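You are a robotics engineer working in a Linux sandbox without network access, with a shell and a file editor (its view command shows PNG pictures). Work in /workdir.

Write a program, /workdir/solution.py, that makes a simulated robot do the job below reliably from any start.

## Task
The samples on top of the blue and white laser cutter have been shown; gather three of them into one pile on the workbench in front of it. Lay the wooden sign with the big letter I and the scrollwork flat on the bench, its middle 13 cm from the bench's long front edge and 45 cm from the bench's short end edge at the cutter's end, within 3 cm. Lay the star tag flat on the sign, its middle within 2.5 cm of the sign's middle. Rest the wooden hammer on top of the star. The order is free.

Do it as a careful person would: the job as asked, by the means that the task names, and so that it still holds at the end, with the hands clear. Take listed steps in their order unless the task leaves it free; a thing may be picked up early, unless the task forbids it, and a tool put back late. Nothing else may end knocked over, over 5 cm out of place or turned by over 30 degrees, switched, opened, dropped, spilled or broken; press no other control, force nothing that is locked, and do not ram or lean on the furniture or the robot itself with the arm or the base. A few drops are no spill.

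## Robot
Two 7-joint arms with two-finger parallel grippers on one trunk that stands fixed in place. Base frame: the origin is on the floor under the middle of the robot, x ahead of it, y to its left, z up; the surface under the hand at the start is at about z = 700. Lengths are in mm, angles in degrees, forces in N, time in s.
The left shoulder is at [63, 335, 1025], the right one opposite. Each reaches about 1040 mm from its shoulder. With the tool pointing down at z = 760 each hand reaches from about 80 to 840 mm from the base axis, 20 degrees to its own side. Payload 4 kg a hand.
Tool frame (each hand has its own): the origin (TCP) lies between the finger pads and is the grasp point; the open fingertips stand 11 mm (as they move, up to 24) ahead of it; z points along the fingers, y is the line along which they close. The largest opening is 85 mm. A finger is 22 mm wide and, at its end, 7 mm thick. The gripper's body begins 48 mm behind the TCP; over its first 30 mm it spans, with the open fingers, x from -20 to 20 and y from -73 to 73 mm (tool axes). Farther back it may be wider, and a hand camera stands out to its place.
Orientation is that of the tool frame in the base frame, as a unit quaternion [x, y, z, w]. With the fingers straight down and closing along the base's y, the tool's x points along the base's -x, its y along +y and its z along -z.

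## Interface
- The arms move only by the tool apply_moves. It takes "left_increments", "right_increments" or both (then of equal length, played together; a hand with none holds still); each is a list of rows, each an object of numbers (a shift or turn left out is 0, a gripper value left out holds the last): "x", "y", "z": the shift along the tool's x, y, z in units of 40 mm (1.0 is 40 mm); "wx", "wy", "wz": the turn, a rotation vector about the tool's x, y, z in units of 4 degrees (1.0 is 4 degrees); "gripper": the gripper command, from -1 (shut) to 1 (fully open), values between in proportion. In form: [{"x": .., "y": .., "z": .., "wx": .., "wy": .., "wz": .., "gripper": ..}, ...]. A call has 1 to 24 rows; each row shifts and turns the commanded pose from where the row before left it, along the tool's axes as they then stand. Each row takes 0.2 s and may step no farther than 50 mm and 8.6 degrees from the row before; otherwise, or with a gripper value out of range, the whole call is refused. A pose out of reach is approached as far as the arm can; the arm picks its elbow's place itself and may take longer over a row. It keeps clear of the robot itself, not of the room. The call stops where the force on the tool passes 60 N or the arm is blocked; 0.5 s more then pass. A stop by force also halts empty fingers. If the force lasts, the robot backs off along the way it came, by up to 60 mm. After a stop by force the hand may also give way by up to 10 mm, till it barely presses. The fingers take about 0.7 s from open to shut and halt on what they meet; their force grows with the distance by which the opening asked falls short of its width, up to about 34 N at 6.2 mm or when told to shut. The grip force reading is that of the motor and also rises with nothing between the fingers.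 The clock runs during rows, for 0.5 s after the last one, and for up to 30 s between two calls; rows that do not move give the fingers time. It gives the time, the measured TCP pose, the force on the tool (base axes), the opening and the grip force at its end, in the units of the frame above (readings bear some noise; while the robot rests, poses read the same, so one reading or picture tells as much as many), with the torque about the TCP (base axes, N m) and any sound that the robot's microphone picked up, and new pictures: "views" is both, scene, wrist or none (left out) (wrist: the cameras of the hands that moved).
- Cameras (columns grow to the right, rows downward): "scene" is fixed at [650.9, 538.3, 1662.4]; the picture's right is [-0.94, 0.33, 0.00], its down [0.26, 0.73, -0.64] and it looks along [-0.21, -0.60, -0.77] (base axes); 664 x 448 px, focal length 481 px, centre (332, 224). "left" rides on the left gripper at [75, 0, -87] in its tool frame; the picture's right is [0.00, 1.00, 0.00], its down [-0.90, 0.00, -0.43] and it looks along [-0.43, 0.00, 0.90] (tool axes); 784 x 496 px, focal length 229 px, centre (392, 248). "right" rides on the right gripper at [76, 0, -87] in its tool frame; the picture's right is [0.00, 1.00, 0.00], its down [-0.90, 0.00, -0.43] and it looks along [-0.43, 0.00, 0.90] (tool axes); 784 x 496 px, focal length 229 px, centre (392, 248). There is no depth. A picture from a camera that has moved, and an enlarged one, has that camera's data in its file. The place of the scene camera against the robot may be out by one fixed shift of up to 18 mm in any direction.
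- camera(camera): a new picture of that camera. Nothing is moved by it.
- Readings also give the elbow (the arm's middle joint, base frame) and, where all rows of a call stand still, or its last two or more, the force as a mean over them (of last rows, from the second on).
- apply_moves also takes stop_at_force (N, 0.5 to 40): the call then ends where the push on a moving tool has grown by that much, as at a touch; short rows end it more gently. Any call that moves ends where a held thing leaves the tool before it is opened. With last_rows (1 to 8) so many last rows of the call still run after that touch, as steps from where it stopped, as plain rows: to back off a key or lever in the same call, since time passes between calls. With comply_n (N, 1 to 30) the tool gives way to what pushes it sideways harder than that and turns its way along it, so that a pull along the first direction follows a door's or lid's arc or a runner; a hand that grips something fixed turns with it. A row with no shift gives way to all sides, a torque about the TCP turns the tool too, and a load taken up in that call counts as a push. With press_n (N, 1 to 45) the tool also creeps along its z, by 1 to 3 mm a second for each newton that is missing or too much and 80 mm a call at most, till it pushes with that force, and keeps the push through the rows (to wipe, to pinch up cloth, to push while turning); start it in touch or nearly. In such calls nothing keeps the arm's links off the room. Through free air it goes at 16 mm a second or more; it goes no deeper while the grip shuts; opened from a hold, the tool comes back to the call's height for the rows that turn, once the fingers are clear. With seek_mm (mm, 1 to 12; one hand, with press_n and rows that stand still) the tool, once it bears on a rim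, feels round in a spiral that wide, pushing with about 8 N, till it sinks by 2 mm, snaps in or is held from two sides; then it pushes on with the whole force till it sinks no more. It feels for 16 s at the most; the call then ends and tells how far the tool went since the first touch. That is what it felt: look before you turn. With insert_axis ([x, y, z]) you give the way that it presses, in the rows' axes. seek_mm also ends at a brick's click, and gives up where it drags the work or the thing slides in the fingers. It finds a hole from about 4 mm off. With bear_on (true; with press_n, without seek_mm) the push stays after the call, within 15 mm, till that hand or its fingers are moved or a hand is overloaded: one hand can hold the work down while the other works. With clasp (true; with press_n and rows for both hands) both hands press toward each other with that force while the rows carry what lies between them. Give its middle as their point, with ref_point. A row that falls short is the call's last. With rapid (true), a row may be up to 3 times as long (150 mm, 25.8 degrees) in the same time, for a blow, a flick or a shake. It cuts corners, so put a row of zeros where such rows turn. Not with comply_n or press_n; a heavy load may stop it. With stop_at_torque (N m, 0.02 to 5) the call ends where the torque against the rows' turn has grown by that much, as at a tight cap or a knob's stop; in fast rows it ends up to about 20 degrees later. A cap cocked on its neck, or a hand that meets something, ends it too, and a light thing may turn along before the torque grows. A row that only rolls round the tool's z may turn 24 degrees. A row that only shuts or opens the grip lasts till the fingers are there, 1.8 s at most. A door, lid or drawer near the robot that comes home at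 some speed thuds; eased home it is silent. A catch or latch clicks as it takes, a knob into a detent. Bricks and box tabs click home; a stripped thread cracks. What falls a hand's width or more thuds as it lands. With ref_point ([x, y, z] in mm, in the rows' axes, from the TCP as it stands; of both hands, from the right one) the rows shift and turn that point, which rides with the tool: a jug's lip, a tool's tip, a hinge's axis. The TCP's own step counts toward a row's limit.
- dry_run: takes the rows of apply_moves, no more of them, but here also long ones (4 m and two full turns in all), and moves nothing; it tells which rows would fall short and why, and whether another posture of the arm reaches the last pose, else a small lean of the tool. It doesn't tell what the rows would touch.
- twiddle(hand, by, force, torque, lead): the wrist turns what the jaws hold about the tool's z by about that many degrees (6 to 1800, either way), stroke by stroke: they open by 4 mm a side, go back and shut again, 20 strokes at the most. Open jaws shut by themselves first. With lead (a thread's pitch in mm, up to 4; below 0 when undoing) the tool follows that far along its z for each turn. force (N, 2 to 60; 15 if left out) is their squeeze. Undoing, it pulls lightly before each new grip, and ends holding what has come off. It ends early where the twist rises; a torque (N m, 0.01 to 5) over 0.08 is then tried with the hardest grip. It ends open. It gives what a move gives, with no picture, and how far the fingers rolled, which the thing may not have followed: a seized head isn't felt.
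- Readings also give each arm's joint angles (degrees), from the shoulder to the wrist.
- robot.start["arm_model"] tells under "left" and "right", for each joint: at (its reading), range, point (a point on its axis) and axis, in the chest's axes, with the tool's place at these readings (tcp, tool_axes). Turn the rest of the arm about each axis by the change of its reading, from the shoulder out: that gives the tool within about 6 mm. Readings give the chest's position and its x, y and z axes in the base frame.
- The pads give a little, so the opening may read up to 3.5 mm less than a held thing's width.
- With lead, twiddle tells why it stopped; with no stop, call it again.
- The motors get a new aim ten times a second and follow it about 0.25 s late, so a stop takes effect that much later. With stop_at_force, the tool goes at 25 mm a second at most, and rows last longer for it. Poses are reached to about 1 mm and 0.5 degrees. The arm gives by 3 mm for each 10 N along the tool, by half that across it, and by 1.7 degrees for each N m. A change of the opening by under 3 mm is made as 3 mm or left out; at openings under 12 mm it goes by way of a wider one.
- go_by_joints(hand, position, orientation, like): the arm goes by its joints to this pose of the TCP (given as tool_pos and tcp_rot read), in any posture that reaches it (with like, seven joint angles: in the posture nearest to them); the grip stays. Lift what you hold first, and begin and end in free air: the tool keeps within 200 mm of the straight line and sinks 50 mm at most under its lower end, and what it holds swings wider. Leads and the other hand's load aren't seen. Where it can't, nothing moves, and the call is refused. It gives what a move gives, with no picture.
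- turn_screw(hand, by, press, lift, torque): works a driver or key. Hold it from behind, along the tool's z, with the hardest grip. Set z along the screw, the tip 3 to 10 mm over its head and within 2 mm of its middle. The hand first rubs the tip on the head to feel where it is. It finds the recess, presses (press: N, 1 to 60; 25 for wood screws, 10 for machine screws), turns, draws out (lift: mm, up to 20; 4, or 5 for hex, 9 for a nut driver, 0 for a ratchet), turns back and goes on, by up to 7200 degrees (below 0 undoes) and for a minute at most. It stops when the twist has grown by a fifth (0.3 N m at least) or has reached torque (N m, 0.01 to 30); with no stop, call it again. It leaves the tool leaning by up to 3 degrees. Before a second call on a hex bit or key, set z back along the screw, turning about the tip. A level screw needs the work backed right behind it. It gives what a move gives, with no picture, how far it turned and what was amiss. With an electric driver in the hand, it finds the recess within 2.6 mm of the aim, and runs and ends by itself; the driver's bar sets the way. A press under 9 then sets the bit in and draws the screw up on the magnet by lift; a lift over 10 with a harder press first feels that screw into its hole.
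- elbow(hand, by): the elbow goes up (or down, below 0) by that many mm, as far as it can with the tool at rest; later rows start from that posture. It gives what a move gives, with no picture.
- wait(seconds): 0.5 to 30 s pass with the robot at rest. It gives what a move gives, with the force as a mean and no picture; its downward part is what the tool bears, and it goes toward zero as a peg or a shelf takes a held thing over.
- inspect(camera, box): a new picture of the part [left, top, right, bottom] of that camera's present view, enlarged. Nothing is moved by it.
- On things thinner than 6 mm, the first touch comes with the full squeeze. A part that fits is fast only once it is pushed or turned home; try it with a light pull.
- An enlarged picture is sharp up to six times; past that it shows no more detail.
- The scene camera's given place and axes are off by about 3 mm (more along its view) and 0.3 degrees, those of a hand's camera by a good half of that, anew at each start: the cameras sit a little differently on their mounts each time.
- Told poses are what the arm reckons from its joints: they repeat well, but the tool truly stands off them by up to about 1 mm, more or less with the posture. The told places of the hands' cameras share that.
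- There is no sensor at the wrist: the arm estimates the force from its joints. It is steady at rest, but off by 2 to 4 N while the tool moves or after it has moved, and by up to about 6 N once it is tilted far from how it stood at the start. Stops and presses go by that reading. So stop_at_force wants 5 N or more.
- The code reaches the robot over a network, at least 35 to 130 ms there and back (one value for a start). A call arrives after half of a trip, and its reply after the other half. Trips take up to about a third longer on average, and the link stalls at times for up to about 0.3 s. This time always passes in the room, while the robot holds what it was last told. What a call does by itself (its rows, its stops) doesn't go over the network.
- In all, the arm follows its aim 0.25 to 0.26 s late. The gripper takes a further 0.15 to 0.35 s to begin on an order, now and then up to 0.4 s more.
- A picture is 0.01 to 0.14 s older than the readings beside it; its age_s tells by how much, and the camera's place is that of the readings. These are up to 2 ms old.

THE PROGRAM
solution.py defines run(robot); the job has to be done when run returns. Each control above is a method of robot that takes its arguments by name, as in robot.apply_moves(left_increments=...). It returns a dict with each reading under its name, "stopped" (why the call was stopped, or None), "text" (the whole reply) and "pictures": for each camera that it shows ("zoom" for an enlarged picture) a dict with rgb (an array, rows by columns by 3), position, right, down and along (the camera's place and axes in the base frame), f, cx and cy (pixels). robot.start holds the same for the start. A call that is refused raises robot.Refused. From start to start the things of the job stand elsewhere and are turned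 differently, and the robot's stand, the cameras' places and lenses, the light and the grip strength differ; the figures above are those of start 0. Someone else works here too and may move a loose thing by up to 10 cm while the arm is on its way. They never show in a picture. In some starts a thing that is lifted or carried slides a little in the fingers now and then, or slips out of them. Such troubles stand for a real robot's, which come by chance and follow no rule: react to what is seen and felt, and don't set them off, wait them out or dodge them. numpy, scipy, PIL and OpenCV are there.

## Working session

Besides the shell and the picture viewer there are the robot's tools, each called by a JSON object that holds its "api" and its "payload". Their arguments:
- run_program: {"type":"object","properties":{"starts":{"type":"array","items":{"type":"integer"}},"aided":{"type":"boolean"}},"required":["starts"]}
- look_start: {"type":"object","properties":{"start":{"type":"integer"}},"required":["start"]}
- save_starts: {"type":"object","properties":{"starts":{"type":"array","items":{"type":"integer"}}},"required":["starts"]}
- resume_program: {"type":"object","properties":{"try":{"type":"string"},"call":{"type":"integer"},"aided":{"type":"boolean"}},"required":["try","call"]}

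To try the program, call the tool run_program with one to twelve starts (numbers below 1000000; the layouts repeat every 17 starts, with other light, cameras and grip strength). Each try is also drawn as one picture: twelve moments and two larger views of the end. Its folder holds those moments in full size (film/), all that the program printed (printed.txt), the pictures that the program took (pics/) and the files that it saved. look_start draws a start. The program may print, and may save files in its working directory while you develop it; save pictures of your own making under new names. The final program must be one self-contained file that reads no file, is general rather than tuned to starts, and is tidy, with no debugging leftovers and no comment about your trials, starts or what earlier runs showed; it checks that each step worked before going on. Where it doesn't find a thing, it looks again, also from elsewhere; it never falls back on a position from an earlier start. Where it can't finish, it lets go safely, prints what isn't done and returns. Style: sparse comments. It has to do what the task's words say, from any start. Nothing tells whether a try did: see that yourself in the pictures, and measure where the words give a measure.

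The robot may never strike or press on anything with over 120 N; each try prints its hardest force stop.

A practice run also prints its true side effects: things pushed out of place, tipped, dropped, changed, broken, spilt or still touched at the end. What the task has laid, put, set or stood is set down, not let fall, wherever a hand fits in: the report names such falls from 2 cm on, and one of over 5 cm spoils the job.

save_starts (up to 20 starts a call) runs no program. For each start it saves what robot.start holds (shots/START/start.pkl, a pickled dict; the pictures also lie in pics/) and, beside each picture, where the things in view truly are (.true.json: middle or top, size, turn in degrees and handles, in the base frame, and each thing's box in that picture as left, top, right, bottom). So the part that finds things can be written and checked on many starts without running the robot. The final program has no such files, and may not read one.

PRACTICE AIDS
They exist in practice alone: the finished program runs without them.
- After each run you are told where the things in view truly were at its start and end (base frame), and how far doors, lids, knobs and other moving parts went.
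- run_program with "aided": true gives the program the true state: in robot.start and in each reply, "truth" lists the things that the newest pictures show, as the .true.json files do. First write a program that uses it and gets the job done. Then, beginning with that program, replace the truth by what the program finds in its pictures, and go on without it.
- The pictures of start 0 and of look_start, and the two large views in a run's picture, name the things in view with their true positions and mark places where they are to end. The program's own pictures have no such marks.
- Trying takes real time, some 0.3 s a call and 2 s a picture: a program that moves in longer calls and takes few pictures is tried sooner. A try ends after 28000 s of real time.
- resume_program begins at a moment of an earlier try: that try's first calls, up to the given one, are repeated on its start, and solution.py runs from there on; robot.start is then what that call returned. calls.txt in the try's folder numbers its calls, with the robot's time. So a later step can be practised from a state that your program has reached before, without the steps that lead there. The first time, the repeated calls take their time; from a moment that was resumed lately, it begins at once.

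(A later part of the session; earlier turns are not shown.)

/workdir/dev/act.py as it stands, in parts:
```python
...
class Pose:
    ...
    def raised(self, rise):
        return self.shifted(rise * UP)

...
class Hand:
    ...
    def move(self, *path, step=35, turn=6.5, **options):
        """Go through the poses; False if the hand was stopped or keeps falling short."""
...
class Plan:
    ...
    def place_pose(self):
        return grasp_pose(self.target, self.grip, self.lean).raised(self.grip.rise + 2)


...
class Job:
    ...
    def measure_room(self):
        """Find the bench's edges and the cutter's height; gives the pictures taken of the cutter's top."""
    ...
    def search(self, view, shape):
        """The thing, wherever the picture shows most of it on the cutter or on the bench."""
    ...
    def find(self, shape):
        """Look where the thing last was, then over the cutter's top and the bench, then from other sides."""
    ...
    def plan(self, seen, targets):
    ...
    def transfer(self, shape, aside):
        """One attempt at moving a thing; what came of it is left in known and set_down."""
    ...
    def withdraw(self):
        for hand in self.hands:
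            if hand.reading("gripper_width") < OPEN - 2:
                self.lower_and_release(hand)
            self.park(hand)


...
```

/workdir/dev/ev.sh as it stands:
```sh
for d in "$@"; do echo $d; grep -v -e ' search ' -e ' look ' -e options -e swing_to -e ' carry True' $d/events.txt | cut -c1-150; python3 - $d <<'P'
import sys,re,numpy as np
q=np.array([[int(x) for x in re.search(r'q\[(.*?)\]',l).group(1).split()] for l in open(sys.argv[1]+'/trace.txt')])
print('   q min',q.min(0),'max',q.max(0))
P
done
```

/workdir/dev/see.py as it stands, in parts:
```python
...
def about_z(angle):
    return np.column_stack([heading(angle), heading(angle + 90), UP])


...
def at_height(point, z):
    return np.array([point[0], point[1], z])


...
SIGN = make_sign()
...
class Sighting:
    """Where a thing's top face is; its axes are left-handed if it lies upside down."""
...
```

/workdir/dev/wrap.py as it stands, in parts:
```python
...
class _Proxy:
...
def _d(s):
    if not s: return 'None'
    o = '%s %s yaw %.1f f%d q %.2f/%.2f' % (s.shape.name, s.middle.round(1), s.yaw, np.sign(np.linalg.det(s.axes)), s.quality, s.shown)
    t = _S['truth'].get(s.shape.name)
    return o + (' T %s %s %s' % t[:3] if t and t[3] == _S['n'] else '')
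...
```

{"api": "run_program", "payload": {"starts": [25,26,27,28,29,30,31,32,33,0,3], "aided": true}}

```text
start 25: the program ran to its end; ended at 209 s after 124 calls; force stops 0; side effects: star tag was let fall 4 cm into its place; picture: runs/014_start25/film.png
truly, at the start (base frame, mm): monogram sign middle [719.0, 49.0, 951.0], turned -90.0 degrees; bench front top [360.0, -620.0, 700.0], turned -90.0 degrees; star tag middle [651.0, -224.0, 951.0], turned -90.0 degrees; wooden hammer middle [708.0, 252.0, 959.0], turned 56.0 degrees; laser power switch middle [640.0, -323.0, 952.0], turned to 11.0 degrees (shut -11.0, open 11.0); pumpkin tag middle [740.0, -125.0, 951.0], turned -90.0 degrees; beam ready key middle [677.0, -289.0, 954.0], slid to -0.0 (shut 0.0, open 3.0); spider cutout middle [748.0, -109.0, 957.0], turned -36.0 degrees; spider cutout middle [747.0, -113.0, 954.0], turned -38.0 degrees; test pulse key middle [677.0, -337.0, 954.0], slid to -0.0 (shut 0.0, open 3.0); tube current knob middle [715.0, -339.0, 959.0], turned to 81.0 degrees (shut 0.0, open 270.0); laser lid middle [722.0, 103.0, 945.0], turned to -0.0 degrees (shut 0.0, open 100.0); heart tag middle [787.0, -242.0, 960.0], turned -90.0 degrees; heart tag middle [789.0, -236.0, 957.0], turned -87.0 degrees; heart tag middle [789.0, -236.0, 954.0], turned -87.0 degrees; heart tag middle [790.0, -236.0, 951.0], turned -87.0 degrees
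truly, at the end (base frame, mm): monogram sign middle [363.0, 95.0, 701.0], turned -53.0 degrees; bench front top [360.0, -620.0, 700.0], turned -90.0 degrees; star tag middle [364.0, 98.0, 704.0], turned -13.0 degrees; wooden hammer middle [344.0, 97.0, 715.0], turned -36.0 degrees; laser power switch middle [640.0, -323.0, 952.0], turned to 11.0 degrees (shut -11.0, open 11.0); test pulse key middle [677.0, -337.0, 954.0], slid to -0.0 (shut 0.0, open 3.0); tube current knob middle [715.0, -339.0, 959.0], turned to 81.0 degrees (shut 0.0, open 270.0); beam ready key middle [677.0, -289.0, 954.0], slid to -0.0 (shut 0.0, open 3.0); design dial middle [550.0, -760.0, 749.0], turned to 50.0 degrees (shut 0.0, open 100.0); white string middle [539.0, 397.0, 701.0]; console lead middle [517.0, -385.0, 703.0]; heart tag middle [787.0, -242.0, 960.0], turned -90.0 degrees; start key middle [548.0, -817.0, 740.0], slid to -0.0 (shut 0.0, open 3.0); heart tag middle [789.0, -236.0, 957.0], turned -87.0 degrees
truly, parts that move: laser power switch turns from -11 (shut) to 11 (open) degrees: 11 at the start, 11 to 11 on the way, 11 at the end; beam ready key slides from 0 (shut) to 3 (open) mm: -0 at the start, -0 to -0 on the way, -0 at the end; test pulse key slides from 0 (shut) to 3 (open) mm: -0 at the start, -0 to -0 on the way, -0 at the end; tube current knob turns from 0 (shut) to 270 (open) degrees: 81 at the start, 81 to 81 on the way, 81 at the end; laser lid turns from 0 (shut) to 100 (open) degrees: -0 at the start, -0 to -0 on the way, -0 at the end; design dial turns from 0 (shut) to 100 (open) degrees: 50 at the start, 50 to 50 on the way, 50 at the end; start key slides from 0 (shut) to 3 (open) mm: -0 at the start, -0 to -0 on the way, -0 at the end
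The pile is complete.

start 26: the program ran to its end; ended at 175 s after 103 calls; force stops 0; side effects: none; picture: runs/014_start26/film.png
truly, at the start (base frame, mm): monogram sign middle [769.0, 49.0, 951.0], turned -90.0 degrees; bench front top [410.0, -620.0, 700.0], turned -90.0 degrees; star tag middle [701.0, -224.0, 951.0], turned -90.0 degrees; wooden hammer middle [726.0, 198.0, 959.0], turned 164.0 degrees; laser power switch middle [690.0, -323.0, 952.0], turned to 11.0 degrees (shut -11.0, open 11.0)
truly, at the end (base frame, mm): monogram sign middle [408.0, 92.0, 701.0], turned -50.0 degrees; bench front top [410.0, -620.0, 700.0], turned -90.0 degrees; star tag middle [412.0, 96.0, 704.0], turned -24.0 degrees; wooden hammer middle [423.0, 93.0, 715.0], turned 169.0 degrees; laser power switch middle [690.0, -323.0, 952.0], turned to 11.0 degrees (shut -11.0, open 11.0); tube current knob middle [765.0, -339.0, 959.0], turned to 81.0 degrees (shut 0.0, open 270.0); design dial middle [600.0, -760.0, 749.0], turned to 50.0 degrees (shut 0.0, open 100.0); console lead middle [567.0, -385.0, 703.0]; start key middle [598.0, -817.0, 740.0], slid to -0.0 (shut 0.0, open 3.0)
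truly, parts that move: laser power switch turns from -11 (shut) to 11 (open) degrees: 11 at the start, 11 to 11 on the way, 11 at the end; tube current knob turns from 0 (shut) to 270 (open) degrees: 81 at the start, 81 to 81 on the way, 81 at the end; beam ready key slides from 0 (shut) to 3 (open) mm: -0 at the start, -0 to -0 on the way, -0 at the end; design dial turns from 0 (shut) to 100 (open) degrees: 50 at the start, 50 to 50 on the way, 50 at the end; start key slides from 0 (shut) to 3 (open) mm: -0 at the start, -0 to -0 on the way, -0 at the end; laser lid turns from 0 (shut) to 100 (open) degrees: -0 at the start, -0 to -0 on the way, -0 at the end; test pulse key slides from 0 (shut) to 3 (open) mm: -0 at the start, -0 to -0 on the way, -0 at the end
The pile is complete.

start 27: the program ran to its end; ended at 149 s after 83 calls; force stops 0; side effects: none; picture: runs/014_start27/film.png
truly, at the start (base frame, mm): monogram sign middle [719.0, 99.0, 951.0], turned -90.0 degrees; bench front top [360.0, -570.0, 700.0], turned -90.0 degrees; star tag middle [651.0, -174.0, 951.0], turned -90.0 degrees; wooden hammer middle [789.0, 339.0, 959.0], turned 20.0 degrees; laser lid middle [722.0, 153.0, 945.0], turned to -0.0 degrees (shut 0.0, open 100.0); laser power switch middle [640.0, -273.0, 952.0], turned to 11.0 degrees (shut -11.0, open 11.0); beam ready key middle [677.0, -239.0, 954.0], slid to -0.0 (shut 0.0, open 3.0); pumpkin tag middle [740.0, -75.0, 951.0], turned -90.0 degrees; spider cutout middle [748.0, -59.0, 957.0], turned -36.0 degrees; spider cutout middle [747.0, -63.0, 954.0], turned -38.0 degrees; test pulse key middle [677.0, -287.0, 954.0], slid to -0.0 (shut 0.0, open 3.0); spare lead middle [536.0, 200.0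, 703.0]; board scrap middle [533.0, 184.0, 701.0], turned -90.0 degrees
truly, at the end (base frame, mm): monogram sign middle [363.0, 146.0, 701.0], turned -29.0 degrees; bench front top [360.0, -570.0, 700.0], turned -90.0 degrees; star tag middle [364.0, 139.0, 704.0], turned -132.0 degrees; wooden hammer middle [360.0, 129.0, 715.0], turned 61.0 degrees; laser power switch middle [640.0, -273.0, 952.0], turned to 11.0 degrees (shut -11.0, open 11.0); test pulse key middle [677.0, -287.0, 954.0], slid to -0.0 (shut 0.0, open 3.0); tube current knob middle [715.0, -289.0, 959.0], turned to 81.0 degrees (shut 0.0, open 270.0); beam ready key middle [677.0, -239.0, 954.0], slid to -0.0 (shut 0.0, open 3.0); design dial middle [550.0, -710.0, 749.0], turned to 50.0 degrees (shut 0.0, open 100.0); start key middle [548.0, -767.0, 740.0], slid to -0.0 (shut 0.0, open 3.0); stop key middle [548.0, -805.0, 740.0], slid to -0.0 (shut 0.0, open 3.0); console lead middle [517.0, -335.0, 703.0]; coin middle [700.0, -695.0, 701.0], turned -90.0 degrees
truly, parts that move: laser lid turns from 0 (shut) to 100 (open) degrees: -0 at the start, -0 to -0 on the way, -0 at the end; laser power switch turns from -11 (shut) to 11 (open) degrees: 11 at the start, 11 to 11 on the way, 11 at the end; beam ready key slides from 0 (shut) to 3 (open) mm: -0 at the start, -0 to -0 on the way, -0 at the end; test pulse key slides from 0 (shut) to 3 (open) mm: -0 at the start, -0 to -0 on the way, -0 at the end; tube current knob turns from 0 (shut) to 270 (open) degrees: 81 at the start, 81 to 81 on the way, 81 at the end; design dial turns from 0 (shut) to 100 (open) degrees: 50 at the start, 50 to 50 on the way, 50 at the end; start key slides from 0 (shut) to 3 (open) mm: -0 at the start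, -0 to -0 on the way, -0 at the end; stop key slides from 0 (shut) to 3 (open) mm: -0 at the start, -0 to -0 on the way, -0 at the end
The pile is complete.

start 28: the program ran to its end; ended at 193 s after 106 calls; force stops 0; side effects: none; picture: runs/014_start28/film.png
truly, at the start (base frame, mm): monogram sign middle [669.0, 99.0, 951.0], turned -90.0 degrees; bench front top [310.0, -570.0, 700.0], turned -90.0 degrees; star tag middle [601.0, -173.0, 951.0], turned -90.0 degrees; wooden hammer middle [656.0, 321.0, 959.0], turned -130.0 degrees; laser power switch middle [590.0, -273.0, 952.0], turned to 11.0 degrees (shut -11.0, open 11.0); beam ready key middle [627.0, -239.0, 954.0], slid to -0.0 (shut 0.0, open 3.0); pumpkin tag middle [690.0, -75.0, 951.0], turned -90.0 degrees; test pulse key middle [627.0, -287.0, 954.0], slid to -0.0 (shut 0.0, open 3.0); spider cutout middle [698.0, -59.0, 957.0], turned -35.0 degrees; spider cutout middle [697.0, -62.0, 954.0], turned -38.0 degrees; tube current knob middle [665.0, -289.0, 959.0], turned to 81.0 degrees (shut 0.0, open 270.0); heart tag middle [737.0, -192.0, 960.0], turned -90.0 degrees; heart tag middle [739.0, -186.0, 957.0], turned -87.0 degrees; heart tag middle [739.0, -186.0, 954.0], turned -87.0 degrees; heart tag middle [740.0, -186.0, 951.0], turned -87.0 degrees; laser lid middle [672.0, 153.0, 945.0], turned to -0.0 degrees (shut 0.0, open 100.0)
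truly, at the end (base frame, mm): monogram sign middle [313.0, 142.0, 701.0], turned -28.0 degrees; bench front top [310.0, -570.0, 700.0], turned -90.0 degrees; star tag middle [312.0, 147.0, 704.0], turned 12.0 degrees; wooden hammer middle [300.0, 160.0, 715.0], turned -83.0 degrees; test pulse key middle [627.0, -287.0, 954.0], slid to -0.0 (shut 0.0, open 3.0); laser power switch middle [590.0, -273.0, 952.0], turned to 11.0 degrees (shut -11.0, open 11.0); tube current knob middle [665.0, -289.0, 959.0], turned to 81.0 degrees (shut 0.0, open 270.0); beam ready key middle [627.0, -239.0, 954.0], slid to -0.0 (shut 0.0, open 3.0); design dial middle [500.0, -710.0, 749.0], turned to 50.0 degrees (shut 0.0, open 100.0); start key middle [498.0, -767.0, 740.0], slid to -0.0 (shut 0.0, open 3.0); stop key middle [498.0, -805.0, 740.0], slid to -0.0 (shut 0.0, open 3.0); coin middle [650.0, -695.0, 701.0], turned -90.0 degrees; console lead middle [467.0, -335.0, 703.0]; heart tag middle [737.0, -192.0, 960.0], turned -90.0 degrees; laser lid middle [672.0, 153.0, 945.0], turned to -0.0 degrees (shut 0.0, open 100.0); heart tag middle [739.0, -186.0, 957.0], turned -87.0 degrees
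truly, parts that move: laser power switch turns from -11 (shut) to 11 (open) degrees: 11 at the start, 11 to 11 on the way, 11 at the end; beam ready key slides from 0 (shut) to 3 (open) mm: -0 at the start, -0 to -0 on the way, -0 at the end; test pulse key slides from 0 (shut) to 3 (open) mm: -0 at the start, -0 to -0 on the way, -0 at the end; tube current knob turns from 0 (shut) to 270 (open) degrees: 81 at the start, 81 to 81 on the way, 81 at the end; laser lid turns from 0 (shut) to 100 (open) degrees: -0 at the start, -0 to -0 on the way, -0 at the end; design dial turns from 0 (shut) to 100 (open) degrees: 50 at the start, 50 to 50 on the way, 50 at the end; start key slides from 0 (shut) to 3 (open) mm: -0 at the start, -0 to -0 on the way, -0 at the end; pump switch turns from -11 (shut) to 11 (open) degrees: -11 at the start, -11 to -11 on the way, -11 at the end
The pile is complete.

start 29: the program ran to its end; ended at 147 s after 82 calls; force stops 0; side effects: none; picture: runs/014_start29/film.png
truly, at the start (base frame, mm): monogram sign middle [656.0, 87.0, 951.0], turned -90.0 degrees; bench front top [310.0, -620.0, 700.0], turned -90.0 degrees; star tag middle [601.0, -224.0, 951.0], turned -90.0 degrees; wooden hammer middle [752.0, 285.0, 959.0], turned -13.0 degrees; laser lid middle [672.0, 103.0, 945.0], turned to -0.0 degrees (shut 0.0, open 100.0); pumpkin tag middle [690.0, -125.0, 951.0], turned -90.0 degrees; spider cutout middle [698.0, -109.0, 957.0], turned -36.0 degrees; spider cutout middle [697.0, -113.0, 954.0], turned -38.0 degrees; laser power switch middle [590.0, -323.0, 952.0], turned to 11.0 degrees (shut -11.0, open 11.0); beam ready key middle [627.0, -289.0, 954.0], slid to -0.0 (shut 0.0, open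 3.0); spare lead middle [486.0, 150.0, 703.0]; test pulse key middle [627.0, -337.0, 954.0], slid to -0.0 (shut 0.0, open 3.0); board scrap middle [483.0, 134.0, 701.0], turned -90.0 degrees
truly, at the end (base frame, mm): monogram sign middle [313.0, 94.0, 701.0], turned -28.0 degrees; bench front top [310.0, -620.0, 700.0], turned -90.0 degrees; star tag middle [316.0, 85.0, 704.0], turned -132.0 degrees; wooden hammer middle [313.0, 74.0, 715.0], turned 61.0 degrees; laser power switch middle [590.0, -323.0, 952.0], turned to 11.0 degrees (shut -11.0, open 11.0); test pulse key middle [627.0, -337.0, 954.0], slid to -0.0 (shut 0.0, open 3.0); tube current knob middle [665.0, -339.0, 959.0], turned to 81.0 degrees (shut 0.0, open 270.0); beam ready key middle [627.0, -289.0, 954.0], slid to -0.0 (shut 0.0, open 3.0); design dial middle [500.0, -760.0, 749.0], turned to 50.0 degrees (shut 0.0, open 100.0); heart tag middle [737.0, -242.0, 960.0], turned -90.0 degrees; heart tag middle [739.0, -236.0, 957.0], turned -87.0 degrees; console lead middle [467.0, -385.0, 703.0]; start key middle [498.0, -817.0, 740.0], slid to -0.0 (shut 0.0, open 3.0); coin middle [650.0, -745.0, 701.0], turned -90.0 degrees
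truly, parts that move: laser lid turns from 0 (shut) to 100 (open) degrees: -0 at the start, -0 to -0 on the way, -0 at the end; laser power switch turns from -11 (shut) to 11 (open) degrees: 11 at the start, 11 to 11 on the way, 11 at the end; beam ready key slides from 0 (shut) to 3 (open) mm: -0 at the start, -0 to -0 on the way, -0 at the end; test pulse key slides from 0 (shut) to 3 (open) mm: -0 at the start, -0 to -0 on the way, -0 at the end; tube current knob turns from 0 (shut) to 270 (open) degrees: 81 at the start, 81 to 81 on the way, 81 at the end; design dial turns from 0 (shut) to 100 (open) degrees: 50 at the start, 50 to 50 on the way, 50 at the end; pump switch turns from -11 (shut) to 11 (open) degrees: -11 at the start, -11 to -11 on the way, -11 at the end; start key slides from 0 (shut) to 3 (open) mm: -0 at the start, -0 to -0 on the way, -0 at the end
The pile is complete.

start 30: the program ran to its end; ended at 146 s after 82 calls; force stops 0; side effects: none; picture: runs/014_start30/film.png
truly, at the start (base frame, mm): monogram sign middle [719.0, 99.0, 951.0], turned -90.0 degrees; bench front top [360.0, -570.0, 700.0], turned -90.0 degrees; star tag middle [651.0, -174.0, 951.0], turned -90.0 degrees; wooden hammer middle [672.0, 301.0, 959.0], turned -44.0 degrees; laser power switch middle [640.0, -273.0, 952.0], turned to 11.0 degrees (shut -11.0, open 11.0); beam ready key middle [677.0, -239.0, 954.0], slid to -0.0 (shut 0.0, open 3.0); pumpkin tag middle [740.0, -75.0, 951.0], turned -90.0 degrees; test pulse key middle [677.0, -287.0, 954.0], slid to -0.0 (shut 0.0, open 3.0); spider cutout middle [748.0, -59.0, 957.0], turned -36.0 degrees; spider cutout middle [747.0, -63.0, 954.0], turned -38.0 degrees
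truly, at the end (base frame, mm): monogram sign middle [361.0, 148.0, 701.0], turned -30.0 degrees; bench front top [360.0, -570.0, 700.0], turned -90.0 degrees; star tag middle [364.0, 138.0, 704.0], turned -132.0 degrees; wooden hammer middle [344.0, 141.0, 715.0], turned -11.0 degrees; laser power switch middle [640.0, -273.0, 952.0], turned to 11.0 degrees (shut -11.0, open 11.0); test pulse key middle [677.0, -287.0, 954.0], slid to -0.0 (shut 0.0, open 3.0); tube current knob middle [715.0, -289.0, 959.0], turned to 81.0 degrees (shut 0.0, open 270.0); beam ready key middle [677.0, -239.0, 954.0], slid to -0.0 (shut 0.0, open 3.0); design dial middle [550.0, -710.0, 749.0], turned to 50.0 degrees (shut 0.0, open 100.0); start key middle [548.0, -767.0, 740.0], slid to -0.0 (shut 0.0, open 3.0); stop key middle [548.0, -805.0, 740.0], slid to -0.0 (shut 0.0, open 3.0); console lead middle [517.0, -335.0, 703.0]; coin middle [700.0, -695.0, 701.0], turned -90.0 degrees
truly, parts that move: laser power switch turns from -11 (shut) to 11 (open) degrees: 11 at the start, 11 to 11 on the way, 11 at the end; beam ready key slides from 0 (shut) to 3 (open) mm: -0 at the start, -0 to -0 on the way, -0 at the end; test pulse key slides from 0 (shut) to 3 (open) mm: -0 at the start, -0 to -0 on the way, -0 at the end; tube current knob turns from 0 (shut) to 270 (open) degrees: 81 at the start, 81 to 81 on the way, 81 at the end; design dial turns from 0 (shut) to 100 (open) degrees: 50 at the start, 50 to 50 on the way, 50 at the end; start key slides from 0 (shut) to 3 (open) mm: -0 at the start, -0 to -0 on the way, -0 at the end; stop key slides from 0 (shut) to 3 (open) mm: -0 at the start, -0 to -0 on the way, -0 at the end; pump switch turns from -11 (shut) to 11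 (open) degrees: -11 at the start, -11 to -11 on the way, -11 at the end
The pile is complete.

start 31: the program ran to its end; ended at 160 s after 91 calls; force stops 0; side effects: none; picture: runs/014_start31/film.png
truly, at the start (base frame, mm): monogram sign middle [769.0, -1.0, 951.0], turned -90.0 degrees; bench front top [410.0, -670.0, 700.0], turned -90.0 degrees; star tag middle [701.0, -274.0, 951.0], turned -90.0 degrees; wooden hammer middle [740.0, 185.0, 959.0], turned -159.0 degrees; laser power switch middle [690.0, -373.0, 952.0], turned to 11.0 degrees (shut -11.0, open 11.0); beam ready key middle [726.0, -339.0, 954.0], slid to -0.0 (shut 0.0, open 3.0); test pulse key middle [727.0, -387.0, 954.0], slid to -0.0 (shut 0.0, open 3.0); pumpkin tag middle [790.0, -175.0, 951.0], turned -90.0 degrees; spider cutout middle [798.0, -159.0, 957.0], turned -36.0 degrees; spider cutout middle [797.0, -163.0, 954.0], turned -38.0 degrees; tube current knob middle [764.0, -389.0, 959.0], turned to 81.0 degrees (shut 0.0, open 270.0)
truly, at the end (base frame, mm): monogram sign middle [416.0, 42.0, 701.0], turned -51.0 degrees; bench front top [410.0, -670.0, 700.0], turned -90.0 degrees; star tag middle [418.0, 46.0, 704.0], turned -12.0 degrees; wooden hammer middle [432.0, 46.0, 715.0], turned 180.0 degrees; laser power switch middle [690.0, -373.0, 952.0], turned to 11.0 degrees (shut -11.0, open 11.0); tube current knob middle [764.0, -389.0, 959.0], turned to 81.0 degrees (shut 0.0, open 270.0); beam ready key middle [726.0, -339.0, 954.0], slid to -0.0 (shut 0.0, open 3.0); console lead middle [567.0, -435.0, 703.0]; design dial middle [600.0, -810.0, 749.0], turned to 50.0 degrees (shut 0.0, open 100.0); heart tag middle [837.0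, -292.0, 960.0], turned -90.0 degrees; heart tag middle [839.0, -286.0, 957.0], turned -87.0 degrees; heart tag middle [839.0, -286.0, 954.0], turned -87.0 degrees; heart tag middle [840.0, -286.0, 951.0], turned -87.0 degrees
truly, parts that move: laser power switch turns from -11 (shut) to 11 (open) degrees: 11 at the start, 11 to 11 on the way, 11 at the end; beam ready key slides from 0 (shut) to 3 (open) mm: -0 at the start, -0 to -0 on the way, -0 at the end; test pulse key slides from 0 (shut) to 3 (open) mm: -0 at the start, -0 to -0 on the way, -0 at the end; tube current knob turns from 0 (shut) to 270 (open) degrees: 81 at the start, 81 to 81 on the way, 81 at the end; design dial turns from 0 (shut) to 100 (open) degrees: 50 at the start, 50 to 50 on the way, 50 at the end; laser lid turns from 0 (shut) to 100 (open) degrees: -0 at the start, -0 to -0 on the way, -0 at the end
The pile is complete.

start 32: the program ran to its end; ended at 157 s after 85 calls; force stops 0; side effects: none; picture: runs/014_start32/film.png
truly, at the start (base frame, mm): monogram sign middle [722.0, 126.0, 951.0], turned -90.0 degrees; bench front top [410.0, -570.0, 700.0], turned -90.0 degrees; star tag middle [701.0, -174.0, 951.0], turned -90.0 degrees; wooden hammer middle [858.0, 319.0, 959.0], turned 162.0 degrees; laser power switch middle [690.0, -273.0, 952.0], turned to 11.0 degrees (shut -11.0, open 11.0); beam ready key middle [727.0, -239.0, 954.0], slid to -0.0 (shut 0.0, open 3.0)
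truly, at the end (base frame, mm): monogram sign middle [409.0, 136.0, 701.0], turned -50.0 degrees; bench front top [410.0, -570.0, 700.0], turned -90.0 degrees; star tag middle [415.0, 143.0, 704.0], turned -24.0 degrees; wooden hammer middle [410.0, 152.0, 715.0], turned -119.0 degrees; laser power switch middle [690.0, -273.0, 952.0], turned to 11.0 degrees (shut -11.0, open 11.0); test pulse key middle [727.0, -287.0, 954.0], slid to -0.0 (shut 0.0, open 3.0); tube current knob middle [765.0, -289.0, 959.0], turned to 81.0 degrees (shut 0.0, open 270.0); design dial middle [600.0, -710.0, 749.0], turned to 50.0 degrees (shut 0.0, open 100.0); beam ready key middle [727.0, -239.0, 954.0], slid to -0.0 (shut 0.0, open 3.0); start key middle [598.0, -767.0, 740.0], slid to -0.0 (shut 0.0, open 3.0); console lead middle [567.0, -335.0, 703.0]; stop key middle [598.0, -805.0, 740.0], slid to -0.0 (shut 0.0, open 3.0)
truly, parts that move: laser power switch turns from -11 (shut) to 11 (open) degrees: 11 at the start, 11 to 11 on the way, 11 at the end; beam ready key slides from 0 (shut) to 3 (open) mm: -0 at the start, -0 to -0 on the way, -0 at the end; test pulse key slides from 0 (shut) to 3 (open) mm: -0 at the start, -0 to -0 on the way, -0 at the end; tube current knob turns from 0 (shut) to 270 (open) degrees: 81 at the start, 81 to 81 on the way, 81 at the end; design dial turns from 0 (shut) to 100 (open) degrees: 50 at the start, 50 to 50 on the way, 50 at the end; start key slides from 0 (shut) to 3 (open) mm: -0 at the start, -0 to -0 on the way, -0 at the end; stop key slides from 0 (shut) to 3 (open) mm: -0 at the start, -0 to -0 on the way, -0 at the end; laser lid turns from 0 (shut) to 100 (open) degrees: -0 at the start, -0 to -0 on the way, -0 at the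 end
The pile is complete.

start 33: the program ran to its end; ended at 157 s after 84 calls; force stops 0; side effects: none; picture: runs/014_start33/film.png
truly, at the start (base frame, mm): monogram sign middle [719.0, 49.0, 951.0], turned -90.0 degrees; bench front top [360.0, -620.0, 700.0], turned -90.0 degrees; star tag middle [651.0, -224.0, 951.0], turned -90.0 degrees; wooden hammer middle [652.0, 224.0, 959.0], turned 165.0 degrees; laser lid middle [722.0, 103.0, 945.0], turned to -0.0 degrees (shut 0.0, open 100.0); laser power switch middle [640.0, -323.0, 952.0], turned to 11.0 degrees (shut -11.0, open 11.0); beam ready key middle [677.0, -289.0, 954.0], slid to -0.0 (shut 0.0, open 3.0); pumpkin tag middle [740.0, -125.0, 951.0], turned -90.0 degrees; spider cutout middle [748.0, -109.0, 957.0], turned -36.0 degrees; spider cutout middle [747.0, -113.0, 954.0], turned -38.0 degrees
truly, at the end (base frame, mm): monogram sign middle [360.0, 94.0, 701.0], turned -53.0 degrees; bench front top [360.0, -620.0, 700.0], turned -90.0 degrees; star tag middle [364.0, 102.0, 704.0], turned 0.0 degrees; wooden hammer middle [376.0, 82.0, 715.0], turned 121.0 degrees; laser power switch middle [640.0, -323.0, 952.0], turned to 11.0 degrees (shut -11.0, open 11.0); test pulse key middle [677.0, -337.0, 954.0], slid to -0.0 (shut 0.0, open 3.0); tube current knob middle [715.0, -339.0, 959.0], turned to 81.0 degrees (shut 0.0, open 270.0); beam ready key middle [677.0, -289.0, 954.0], slid to -0.0 (shut 0.0, open 3.0); design dial middle [550.0, -760.0, 749.0], turned to 50.0 degrees (shut 0.0, open 100.0); white string middle [539.0, 397.0, 701.0]; console lead middle [517.0, -385.0, 703.0]; plywood pumpkin face middle [905.0, -355.0, 1041.0], turned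 -99.0 degrees; heart tag middle [787.0, -242.0, 960.0], turned -90.0 degrees; pumpkin face cutout middle [906.0, -353.0, 1030.0], turned -98.0 degrees; pumpkin face cutout middle [906.0, -353.0, 1027.0], turned -97.0 degrees; pumpkin face cutout middle [906.0, -349.0, 1038.0], turned -98.0 degrees
truly, parts that move: laser lid turns from 0 (shut) to 100 (open) degrees: -0 at the start, -0 to -0 on the way, -0 at the end; laser power switch turns from -11 (shut) to 11 (open) degrees: 11 at the start, 11 to 11 on the way, 11 at the end; beam ready key slides from 0 (shut) to 3 (open) mm: -0 at the start, -0 to -0 on the way, -0 at the end; test pulse key slides from 0 (shut) to 3 (open) mm: -0 at the start, -0 to -0 on the way, -0 at the end; tube current knob turns from 0 (shut) to 270 (open) degrees: 81 at the start, 81 to 81 on the way, 81 at the end; design dial turns from 0 (shut) to 100 (open) degrees: 50 at the start, 50 to 50 on the way, 50 at the end
The pile is complete.

start 0: the program ran to its end; ended at 152 s after 84 calls; force stops 0; side effects: none; picture: runs/014_start0/film.png
truly, at the start (base frame, mm): monogram sign middle [719.0, 49.0, 951.0], turned -90.0 degrees; bench front top [360.0, -620.0, 700.0], turned -90.0 degrees; star tag middle [651.0, -224.0, 951.0], turned -90.0 degrees; wooden hammer middle [700.0, 221.0, 959.0], turned 29.0 degrees; laser power switch middle [640.0, -323.0, 952.0], turned to 11.0 degrees (shut -11.0, open 11.0); beam ready key middle [677.0, -289.0, 954.0], slid to -0.0 (shut 0.0, open 3.0); pumpkin tag middle [740.0, -125.0, 951.0], turned -90.0 degrees; spider cutout middle [748.0, -109.0, 957.0], turned -36.0 degrees; spider cutout middle [747.0, -113.0, 954.0], turned -38.0 degrees
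truly, at the end (base frame, mm): monogram sign middle [362.0, 92.0, 701.0], turned -51.0 degrees; bench front top [360.0, -620.0, 700.0], turned -90.0 degrees; star tag middle [363.0, 99.0, 704.0], turned 0.0 degrees; wooden hammer middle [357.0, 74.0, 715.0], turned 49.0 degrees; laser power switch middle [640.0, -323.0, 952.0], turned to 11.0 degrees (shut -11.0, open 11.0); test pulse key middle [677.0, -337.0, 954.0], slid to -0.0 (shut 0.0, open 3.0); tube current knob middle [715.0, -339.0, 959.0], turned to 81.0 degrees (shut 0.0, open 270.0); beam ready key middle [677.0, -289.0, 954.0], slid to -0.0 (shut 0.0, open 3.0); design dial middle [550.0, -760.0, 749.0], turned to 50.0 degrees (shut 0.0, open 100.0); console lead middle [517.0, -385.0, 703.0]; plywood pumpkin face middle [905.0, -355.0, 1041.0], turned -99.0 degrees; heart tag middle [787.0, -242.0, 960.0], turned -90.0 degrees; pumpkin face cutout middle [906.0, -353.0, 1030.0], turned -98.0 degrees; pumpkin face cutout middle [906.0, -353.0, 1027.0], turned -97.0 degrees; pumpkin face cutout middle [906.0, -349.0, 1038.0], turned -98.0 degrees; pumpkin face cutout middle [906.0, -353.0, 1024.0], turned -98.0 degrees
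truly, parts that move: laser power switch turns from -11 (shut) to 11 (open) degrees: 11 at the start, 11 to 11 on the way, 11 at the end; beam ready key slides from 0 (shut) to 3 (open) mm: -0 at the start, -0 to -0 on the way, -0 at the end; test pulse key slides from 0 (shut) to 3 (open) mm: -0 at the start, -0 to -0 on the way, -0 at the end; tube current knob turns from 0 (shut) to 270 (open) degrees: 81 at the start, 81 to 81 on the way, 81 at the end; design dial turns from 0 (shut) to 100 (open) degrees: 50 at the start, 50 to 50 on the way, 50 at the end; laser lid turns from 0 (shut) to 100 (open) degrees: -0 at the start, -0 to -0 on the way, -0 at the end
The pile is complete.

start 3: the program ran to its end; ended at 183 s after 106 calls; force stops 0; side effects: none; picture: runs/014_start3/film.png
truly, at the start (base frame, mm): monogram sign middle [669.0, 99.0, 951.0], turned -90.0 degrees; bench front top [310.0, -570.0, 700.0], turned -90.0 degrees; star tag middle [601.0, -174.0, 951.0], turned -90.0 degrees; wooden hammer middle [626.0, 317.0, 959.0], turned 105.0 degrees; laser power switch middle [590.0, -273.0, 952.0], turned to 11.0 degrees (shut -11.0, open 11.0); beam ready key middle [627.0, -239.0, 954.0], slid to -0.0 (shut 0.0, open 3.0); test pulse key middle [627.0, -287.0, 954.0], slid to -0.0 (shut 0.0, open 3.0); pumpkin tag middle [690.0, -75.0, 951.0], turned -90.0 degrees; spider cutout middle [698.0, -59.0, 957.0], turned -36.0 degrees; spider cutout middle [697.0, -63.0, 954.0], turned -38.0 degrees; tube current knob middle [665.0, -289.0, 959.0], turned to 81.0 degrees (shut 0.0, open 270.0); laser lid middle [672.0, 153.0, 945.0], turned to -0.0 degrees (shut 0.0, open 100.0)
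truly, at the end (base frame, mm): monogram sign middle [314.0, 140.0, 701.0], turned -26.0 degrees; bench front top [310.0, -570.0, 700.0], turned -90.0 degrees; star tag middle [316.0, 133.0, 704.0], turned -144.0 degrees; wooden hammer middle [297.0, 139.0, 715.0], turned -23.0 degrees; test pulse key middle [627.0, -287.0, 954.0], slid to -0.0 (shut 0.0, open 3.0); laser power switch middle [590.0, -273.0, 952.0], turned to 11.0 degrees (shut -11.0, open 11.0); tube current knob middle [665.0, -289.0, 959.0], turned to 81.0 degrees (shut 0.0, open 270.0); beam ready key middle [627.0, -239.0, 954.0], slid to -0.0 (shut 0.0, open 3.0); design dial middle [500.0, -710.0, 749.0], turned to 50.0 degrees (shut 0.0, open 100.0); start key middle [498.0, -767.0, 740.0], slid to -0.0 (shut 0.0, open 3.0); stop key middle [498.0, -805.0, 740.0], slid to -0.0 (shut 0.0, open 3.0); coin middle [650.0, -695.0, 701.0], turned -90.0 degrees; console lead middle [467.0, -335.0, 703.0]; heart tag middle [737.0, -192.0, 960.0], turned -90.0 degrees; laser lid middle [672.0, 153.0, 945.0], turned to -0.0 degrees (shut 0.0, open 100.0); heart tag middle [739.0, -186.0, 957.0], turned -87.0 degrees
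truly, parts that move: laser power switch turns from -11 (shut) to 11 (open) degrees: 11 at the start, 11 to 11 on the way, 11 at the end; beam ready key slides from 0 (shut) to 3 (open) mm: -0 at the start, -0 to -0 on the way, -0 at the end; test pulse key slides from 0 (shut) to 3 (open) mm: -0 at the start, -0 to -0 on the way, -0 at the end; tube current knob turns from 0 (shut) to 270 (open) degrees: 81 at the start, 81 to 81 on the way, 81 at the end; laser lid turns from 0 (shut) to 100 (open) degrees: -0 at the start, -0 to -0 on the way, -0 at the end; design dial turns from 0 (shut) to 100 (open) degrees: 50 at the start, 50 to 50 on the way, 50 at the end; pump switch turns from -11 (shut) to 11 (open) degrees: -11 at the start, -11 to -11 on the way, -11 at the end; start key slides from 0 (shut) to 3 (open) mm: -0 at the start, -0 to -0 on the way, -0 at the end
The pile is complete.
```

```bash
cd /workdir && sh dev/ev.sh runs/014_start25; grep -h measure_room runs/014*/events.txt | cut -c1-150; grep -h -B1 -A1 -e STOP -e 'False' -e None runs/014_start{26,28,31,3}/events.txt | grep -v -e search -e options | cut -c1-150
```

```text
runs/014_start25
  8  21.3 measure_room top 953.0 goal [361.9  95.1 703. ] front 349 bare 232 mounts [array([1.1, 0.3, 2.1]), array([-2.4, -0.2,  2. ])]
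  9  21.3 plan sign left turn 0 lean 25 roll 0 pickyaw 0 placeyaw 36 target [361.9  95.1 706. ] away [-0.1  1. ]
 12  32.3 recognise sign [718.4  47.7 953.9] yaw 0.2 f1 q 0.69/0.76 T [719.0, 49.0, 951.0] -90.0 0 d [ 0.6 -1.6 -1.8]
 19  42.3 pick True p [765.4  48.7 975.9] w 28.4 g 17.5 F [0.1 0.3 2.9] off [ 0.2  0.  -0.1]
 25  54.8 put_down True p [398.8 124.3 726.3] w 28.1 g 18.0 F [0.9 0.5 1.5] off [-0.5  1.  -2. ]
 31  62.0 recognise sign [361.5  93.4 704.6] yaw 36.6 f1 q 0.81/1.00 T [362.0, 95.0, 701.0] -53.0 0 d [-0.4 -1.7 -1.4]
 34  69.1 plan star right turn 288 lean 30 roll 0 pickyaw -5 placeyaw 84 target [361.5  93.4 709. ] away [-0.9 -0.4]
 37  76.1 recognise star [ 644.6 -219.6  954.8] yaw 66.2 f1 q 0.60/0.95 T [651.0, -224.0, 951.0] -90.0 0 d [ 1.4  0.7 -1. ]
 44  84.4 pick True p [ 627.1 -217.5  966.1] w 81.6 g 18.4 F [-0.7 -0.9  7.3] off [-0.6  0.3 -0.8]
 47  92.9   STOP stopped in row 24 (right hand): the held thing left the tool; the commanded pose is now the measured one
 47  92.9 carry False p [360.1  77.  771.5] w 71.2 g 0.1 F [1.3 0.7 0.5]
 54  99.6 plan star right turn 72 lean 25 roll 0 pickyaw 76 placeyaw 72 target [361.5  93.4 709. ] away [ 0.2 -1. ]
 57 105.3 recognise star [361.9  81.4 705.4] yaw 3.9 f1 q 0.73/0.95 T [366.0, 87.0, 704.0] -8.0 0 d [ 0.2  0.1 -0.5]
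 64 113.2 pick True p [359.4  66.2 718.9] w 81.2 g 17.4 F [1.2 0.  8.4] off [1.4 0.3 2. ]
 70 122.0 put_down True p [355.8  78.3 719.8] w 81.2 g 16.9 F [ 0.8 -0.5  0.1] off [-0.8  0.  -0.9]
 76 128.7 recognise star [360.   93.1 708.4] yaw -0.5 f1 q 0.74/1.00 T [364.0, 99.0, 704.0] -13.0 0 d [-1.5 -0.3 -0.6]
 76 128.7 recognise sign [362.1  95.5 703.9] yaw 36.5 f1 q 0.77/1.00 T [363.0, 95.0, 701.0] -53.0 0 d [ 0.6  2.1 -0.7]
 79 135.7 plan hammer left turn 0 lean 20 roll 0 pickyaw 55 placeyaw 35 target [347.8  84.4 725. ] away [0.1 0.3]
 82 142.8 recognise hammer [701.2 254.7 968.5] yaw 55.2 f1 q 0.73/1.00 T [708.0, 252.0, 959.0] 56.0 0 d [ 1.5  2.3 -0.7]
 89 153.0 pick True p [710.2 268.3 977.9] w 23.2 g 22.3 F [-1.2  0.2 -0.6] off [-0.5 -0.1  1.6]
 92 158.8   STOP stopped in row 15 (left hand): the held thing left the tool; the commanded pose is now the measured one
 92 158.8 carry False p [425.3  92.9 937.3] w 0.0 g 18.0 F [ 0.5 -0.5  1.4]
 99 166.0 plan hammer left turn 0 lean 0 roll 0 pickyaw 36 placeyaw -37 target [347.9 102.  725. ] away [ 1.  -0.1]
102 171.2 recognise hammer [400.5  66.2 719.3] yaw 36.3 f1 q 0.62/1.00 T [405.0, 61.0, 715.0] 37.0 0 d [-0.3 -0.6  0.1]
109 180.7 pick True p [421.1  80.6 731. ] w 23.2 g 23.0 F [ 0.8  1.  -0.9] off [ 0.4 -0.4  6.1]
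115 191.9 put_down True p [368.   88.2 732.2] w 23.2 g 22.4 F [ 0.9  1.6 -0.9] off [-0.   1.1 -5.1]
121 200.6 recognise hammer [348.4 104.1 724.6] yaw -36.4 f1 q 0.61/1.00 T [344.0, 97.0, 715.0] -36.0 0 d [ 0.4  2.1 -0.4]
121 200.6 recognise star [360.4  93.2 708. ] yaw -0.2 f1 q 0.78/1.00 T [364.0, 98.0, 704.0] -13.0 0 d [ 0.4  0.1 -0.3]
121 200.6 recognise sign [362.5  96.2 703.9] yaw 36.7 f1 q 0.76/1.00 T [363.0, 95.0, 701.0] -53.0 0 d [0.4 0.7 0. ]
   q min [ -41   19  -53   38   -7  -10 -118] max [ 69  51  26 123  33  97  71]
  8  22.1 measure_room top 952.0 goal [361.7  96.7 702. ] front 348 bare 233 mounts [array([ 0.3, -0.7,  0. ]), array([-0.4,  2.3,  3.2])]
  8  21.3 measure_room top 953.0 goal [361.9  95.1 703. ] front 349 bare 232 mounts [array([1.1, 0.3, 2.1]), array([-2.4, -0.2,  2. ])]
  8  21.0 measure_room top 950.0 goal [411.1  99.4 700. ] front 353 bare 234 mounts [array([-0.3, -0.8, -3. ]), array([0.3, 2.2, 3.3])]
  8  21.0 measure_room top 949.0 goal [361.  147.3 699. ] front 345 bare 234 mounts [array([-1. ,  1. ,  3.7]), array([-1.1, -1.6,  2.7])]
  8  22.4 measure_room top 950.0 goal [312.5 147.7 700. ] front 344 bare 233 mounts [array([ 0.7, -1. ,  1.9]), array([-1.6, -0.3,  1. ])]
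  8  21.5 measure_room top 950.0 goal [312.1  96.  700. ] front 341 bare 233 mounts [array([-0.5,  1.1,  1.1]), array([ 0. ,  0.5, -0.7])]
  8  20.8 measure_room top 949.0 goal [313.9 146.8 699. ] front 347 bare 233 mounts [array([ 0.7, -2.1,  2.6]), array([-0.1, -0.2,  0.3])]
  8  20.8 measure_room top 950.0 goal [360.4 149.3 700. ] front 349 bare 232 mounts [array([0.6, 1.6, 1.3]), array([-1.7,  2.3, -2. ])]
  8  22.0 measure_room top 951.0 goal [414.3  44.  701. ] front 354 bare 233 mounts [array([ 1.6,  0.5, -0.3]), array([-0.3,  1.3,  0.7])]
  8  22.5 measure_room top 954.0 goal [412.  143.9 704. ] front 351 bare 233 mounts [array([-0.4, -0.6, -1.2]), array([0.1, 1.2, 1.7])]
  8  21.0 measure_room top 951.0 goal [361.   96.6 701. ] front 340 bare 232 mounts [array([ 1.4,  0.9, -1.6]), array([2.3, 1.6, 2. ])]
--
 44  85.1 pick True p [ 676.6 -220.9  966.2] w 81.6 g 25.7 F [ 3.3 -0.5  6.3] off [0.6 0.  1.8]
 46  88.0   STOP stopped in row 5 (right hand): the held thing left the tool; the commanded pose is now the measured one
 46  88.0 carry False p [ 671.6 -225.5 1013.6] w 73.5 g 0.0 F [ 0.7 -1.  -0.5]
--
--
 19  43.9 pick True p [720.3  98.4 975.7] w 28.0 g 23.2 F [-1.3 -1.2  5.7] off [0.  0.2 0.7]
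 22  51.9   STOP stopped in row 24 (left hand): the held thing left the tool; the commanded pose is now the measured one
 22  51.9 carry False p [336.2 192.  743.6] w 20.0 g 0.0 F [ 0.5 -1.6  2.4]
--
--
 60 109.8 plan hammer left turn 180 lean 20 roll 0 pickyaw 21 placeyaw -1 target [430.6  40.  723. ] away [-0. -0.]
 63 116.1 recognise None hammer
--
--
 43  81.0 pick True p [ 590.7 -155.5  966.4] w 81.6 g 27.2 F [1.1 0.9 3.6] off [-0.  -0.   2.3]
 45  83.7   STOP stopped in row 5 (left hand): the held thing left the tool; the commanded pose is now the measured one
 45  83.7 carry False p [ 585.4 -158.7 1014.3] w 70.8 g 0.0 F [ 0.9 -0.7 -1.6]
```

```bash
cd /workdir && cat > dev/exp3.py <<'EOF'

def experiment(robot):
    tr=robot.start['truth']; tr=tr['things'] if isinstance(tr,dict) else tr
    yaw=[t['yaw'] for t in tr if t['name']=='wooden hammer'][0]
    V={29:1,39:2,-46:3,91:4,20:5,-13:6}[min((29,39,-46,91,20,-13),key=lambda a:abs(a-yaw))]
    job=Job(robot); views=job.measure_room()
    job.known[SIGN]=max([s for s in (job.search(v,SIGN) for v in views) if s],key=lambda s:s.quality*s.shown)
    pd=Job.put_down
    def drop(j,plan):
        plan.hand.move(plan.place_pose.raised(65)); return True
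    Job.put_down=drop
    job.transfer(SIGN,False)
    Job.put_down=pd
    if SIGN not in job.known: job.find(SIGN)
    land=job.known[SIGN]; print('variant',V,'landed',_d(land))
    def to(shift=0,turn=0):
        Job.targets=lambda j,s,a:[(Sighting(SIGN,at_height(land.middle,job.bench_z+3)+(0,shift,0),about_z(land.yaw+turn)),0.)]
        job.transfer(SIGN,False); print('now',_d(job.known.get(SIGN)))
    if V==1: to()
    if V==2:
        cr=Job.carry_route
        def high(j,seen,plan):
            r=cr(j,seen,plan); return [r[0],r[1].raised(90),*r[2:]]
        Job.carry_route=high; to()
    if V==3: to(-150); to()
    if V==4: to(25)
    if V==5: to(0,-40)
    if V==6: to(17)
    job.withdraw()
def run(robot):
    try: experiment(_Proxy(robot))
    except Exception: print('CRASH', _tb.format_exc()[-600:])
    open('events.txt', 'w').write('\n'.join(_OUT) + '\n')
EOF
cat dev/see.py dev/act.py dev/wrap.py dev/exp3.py > solution.py
```

```text
(no output)
```

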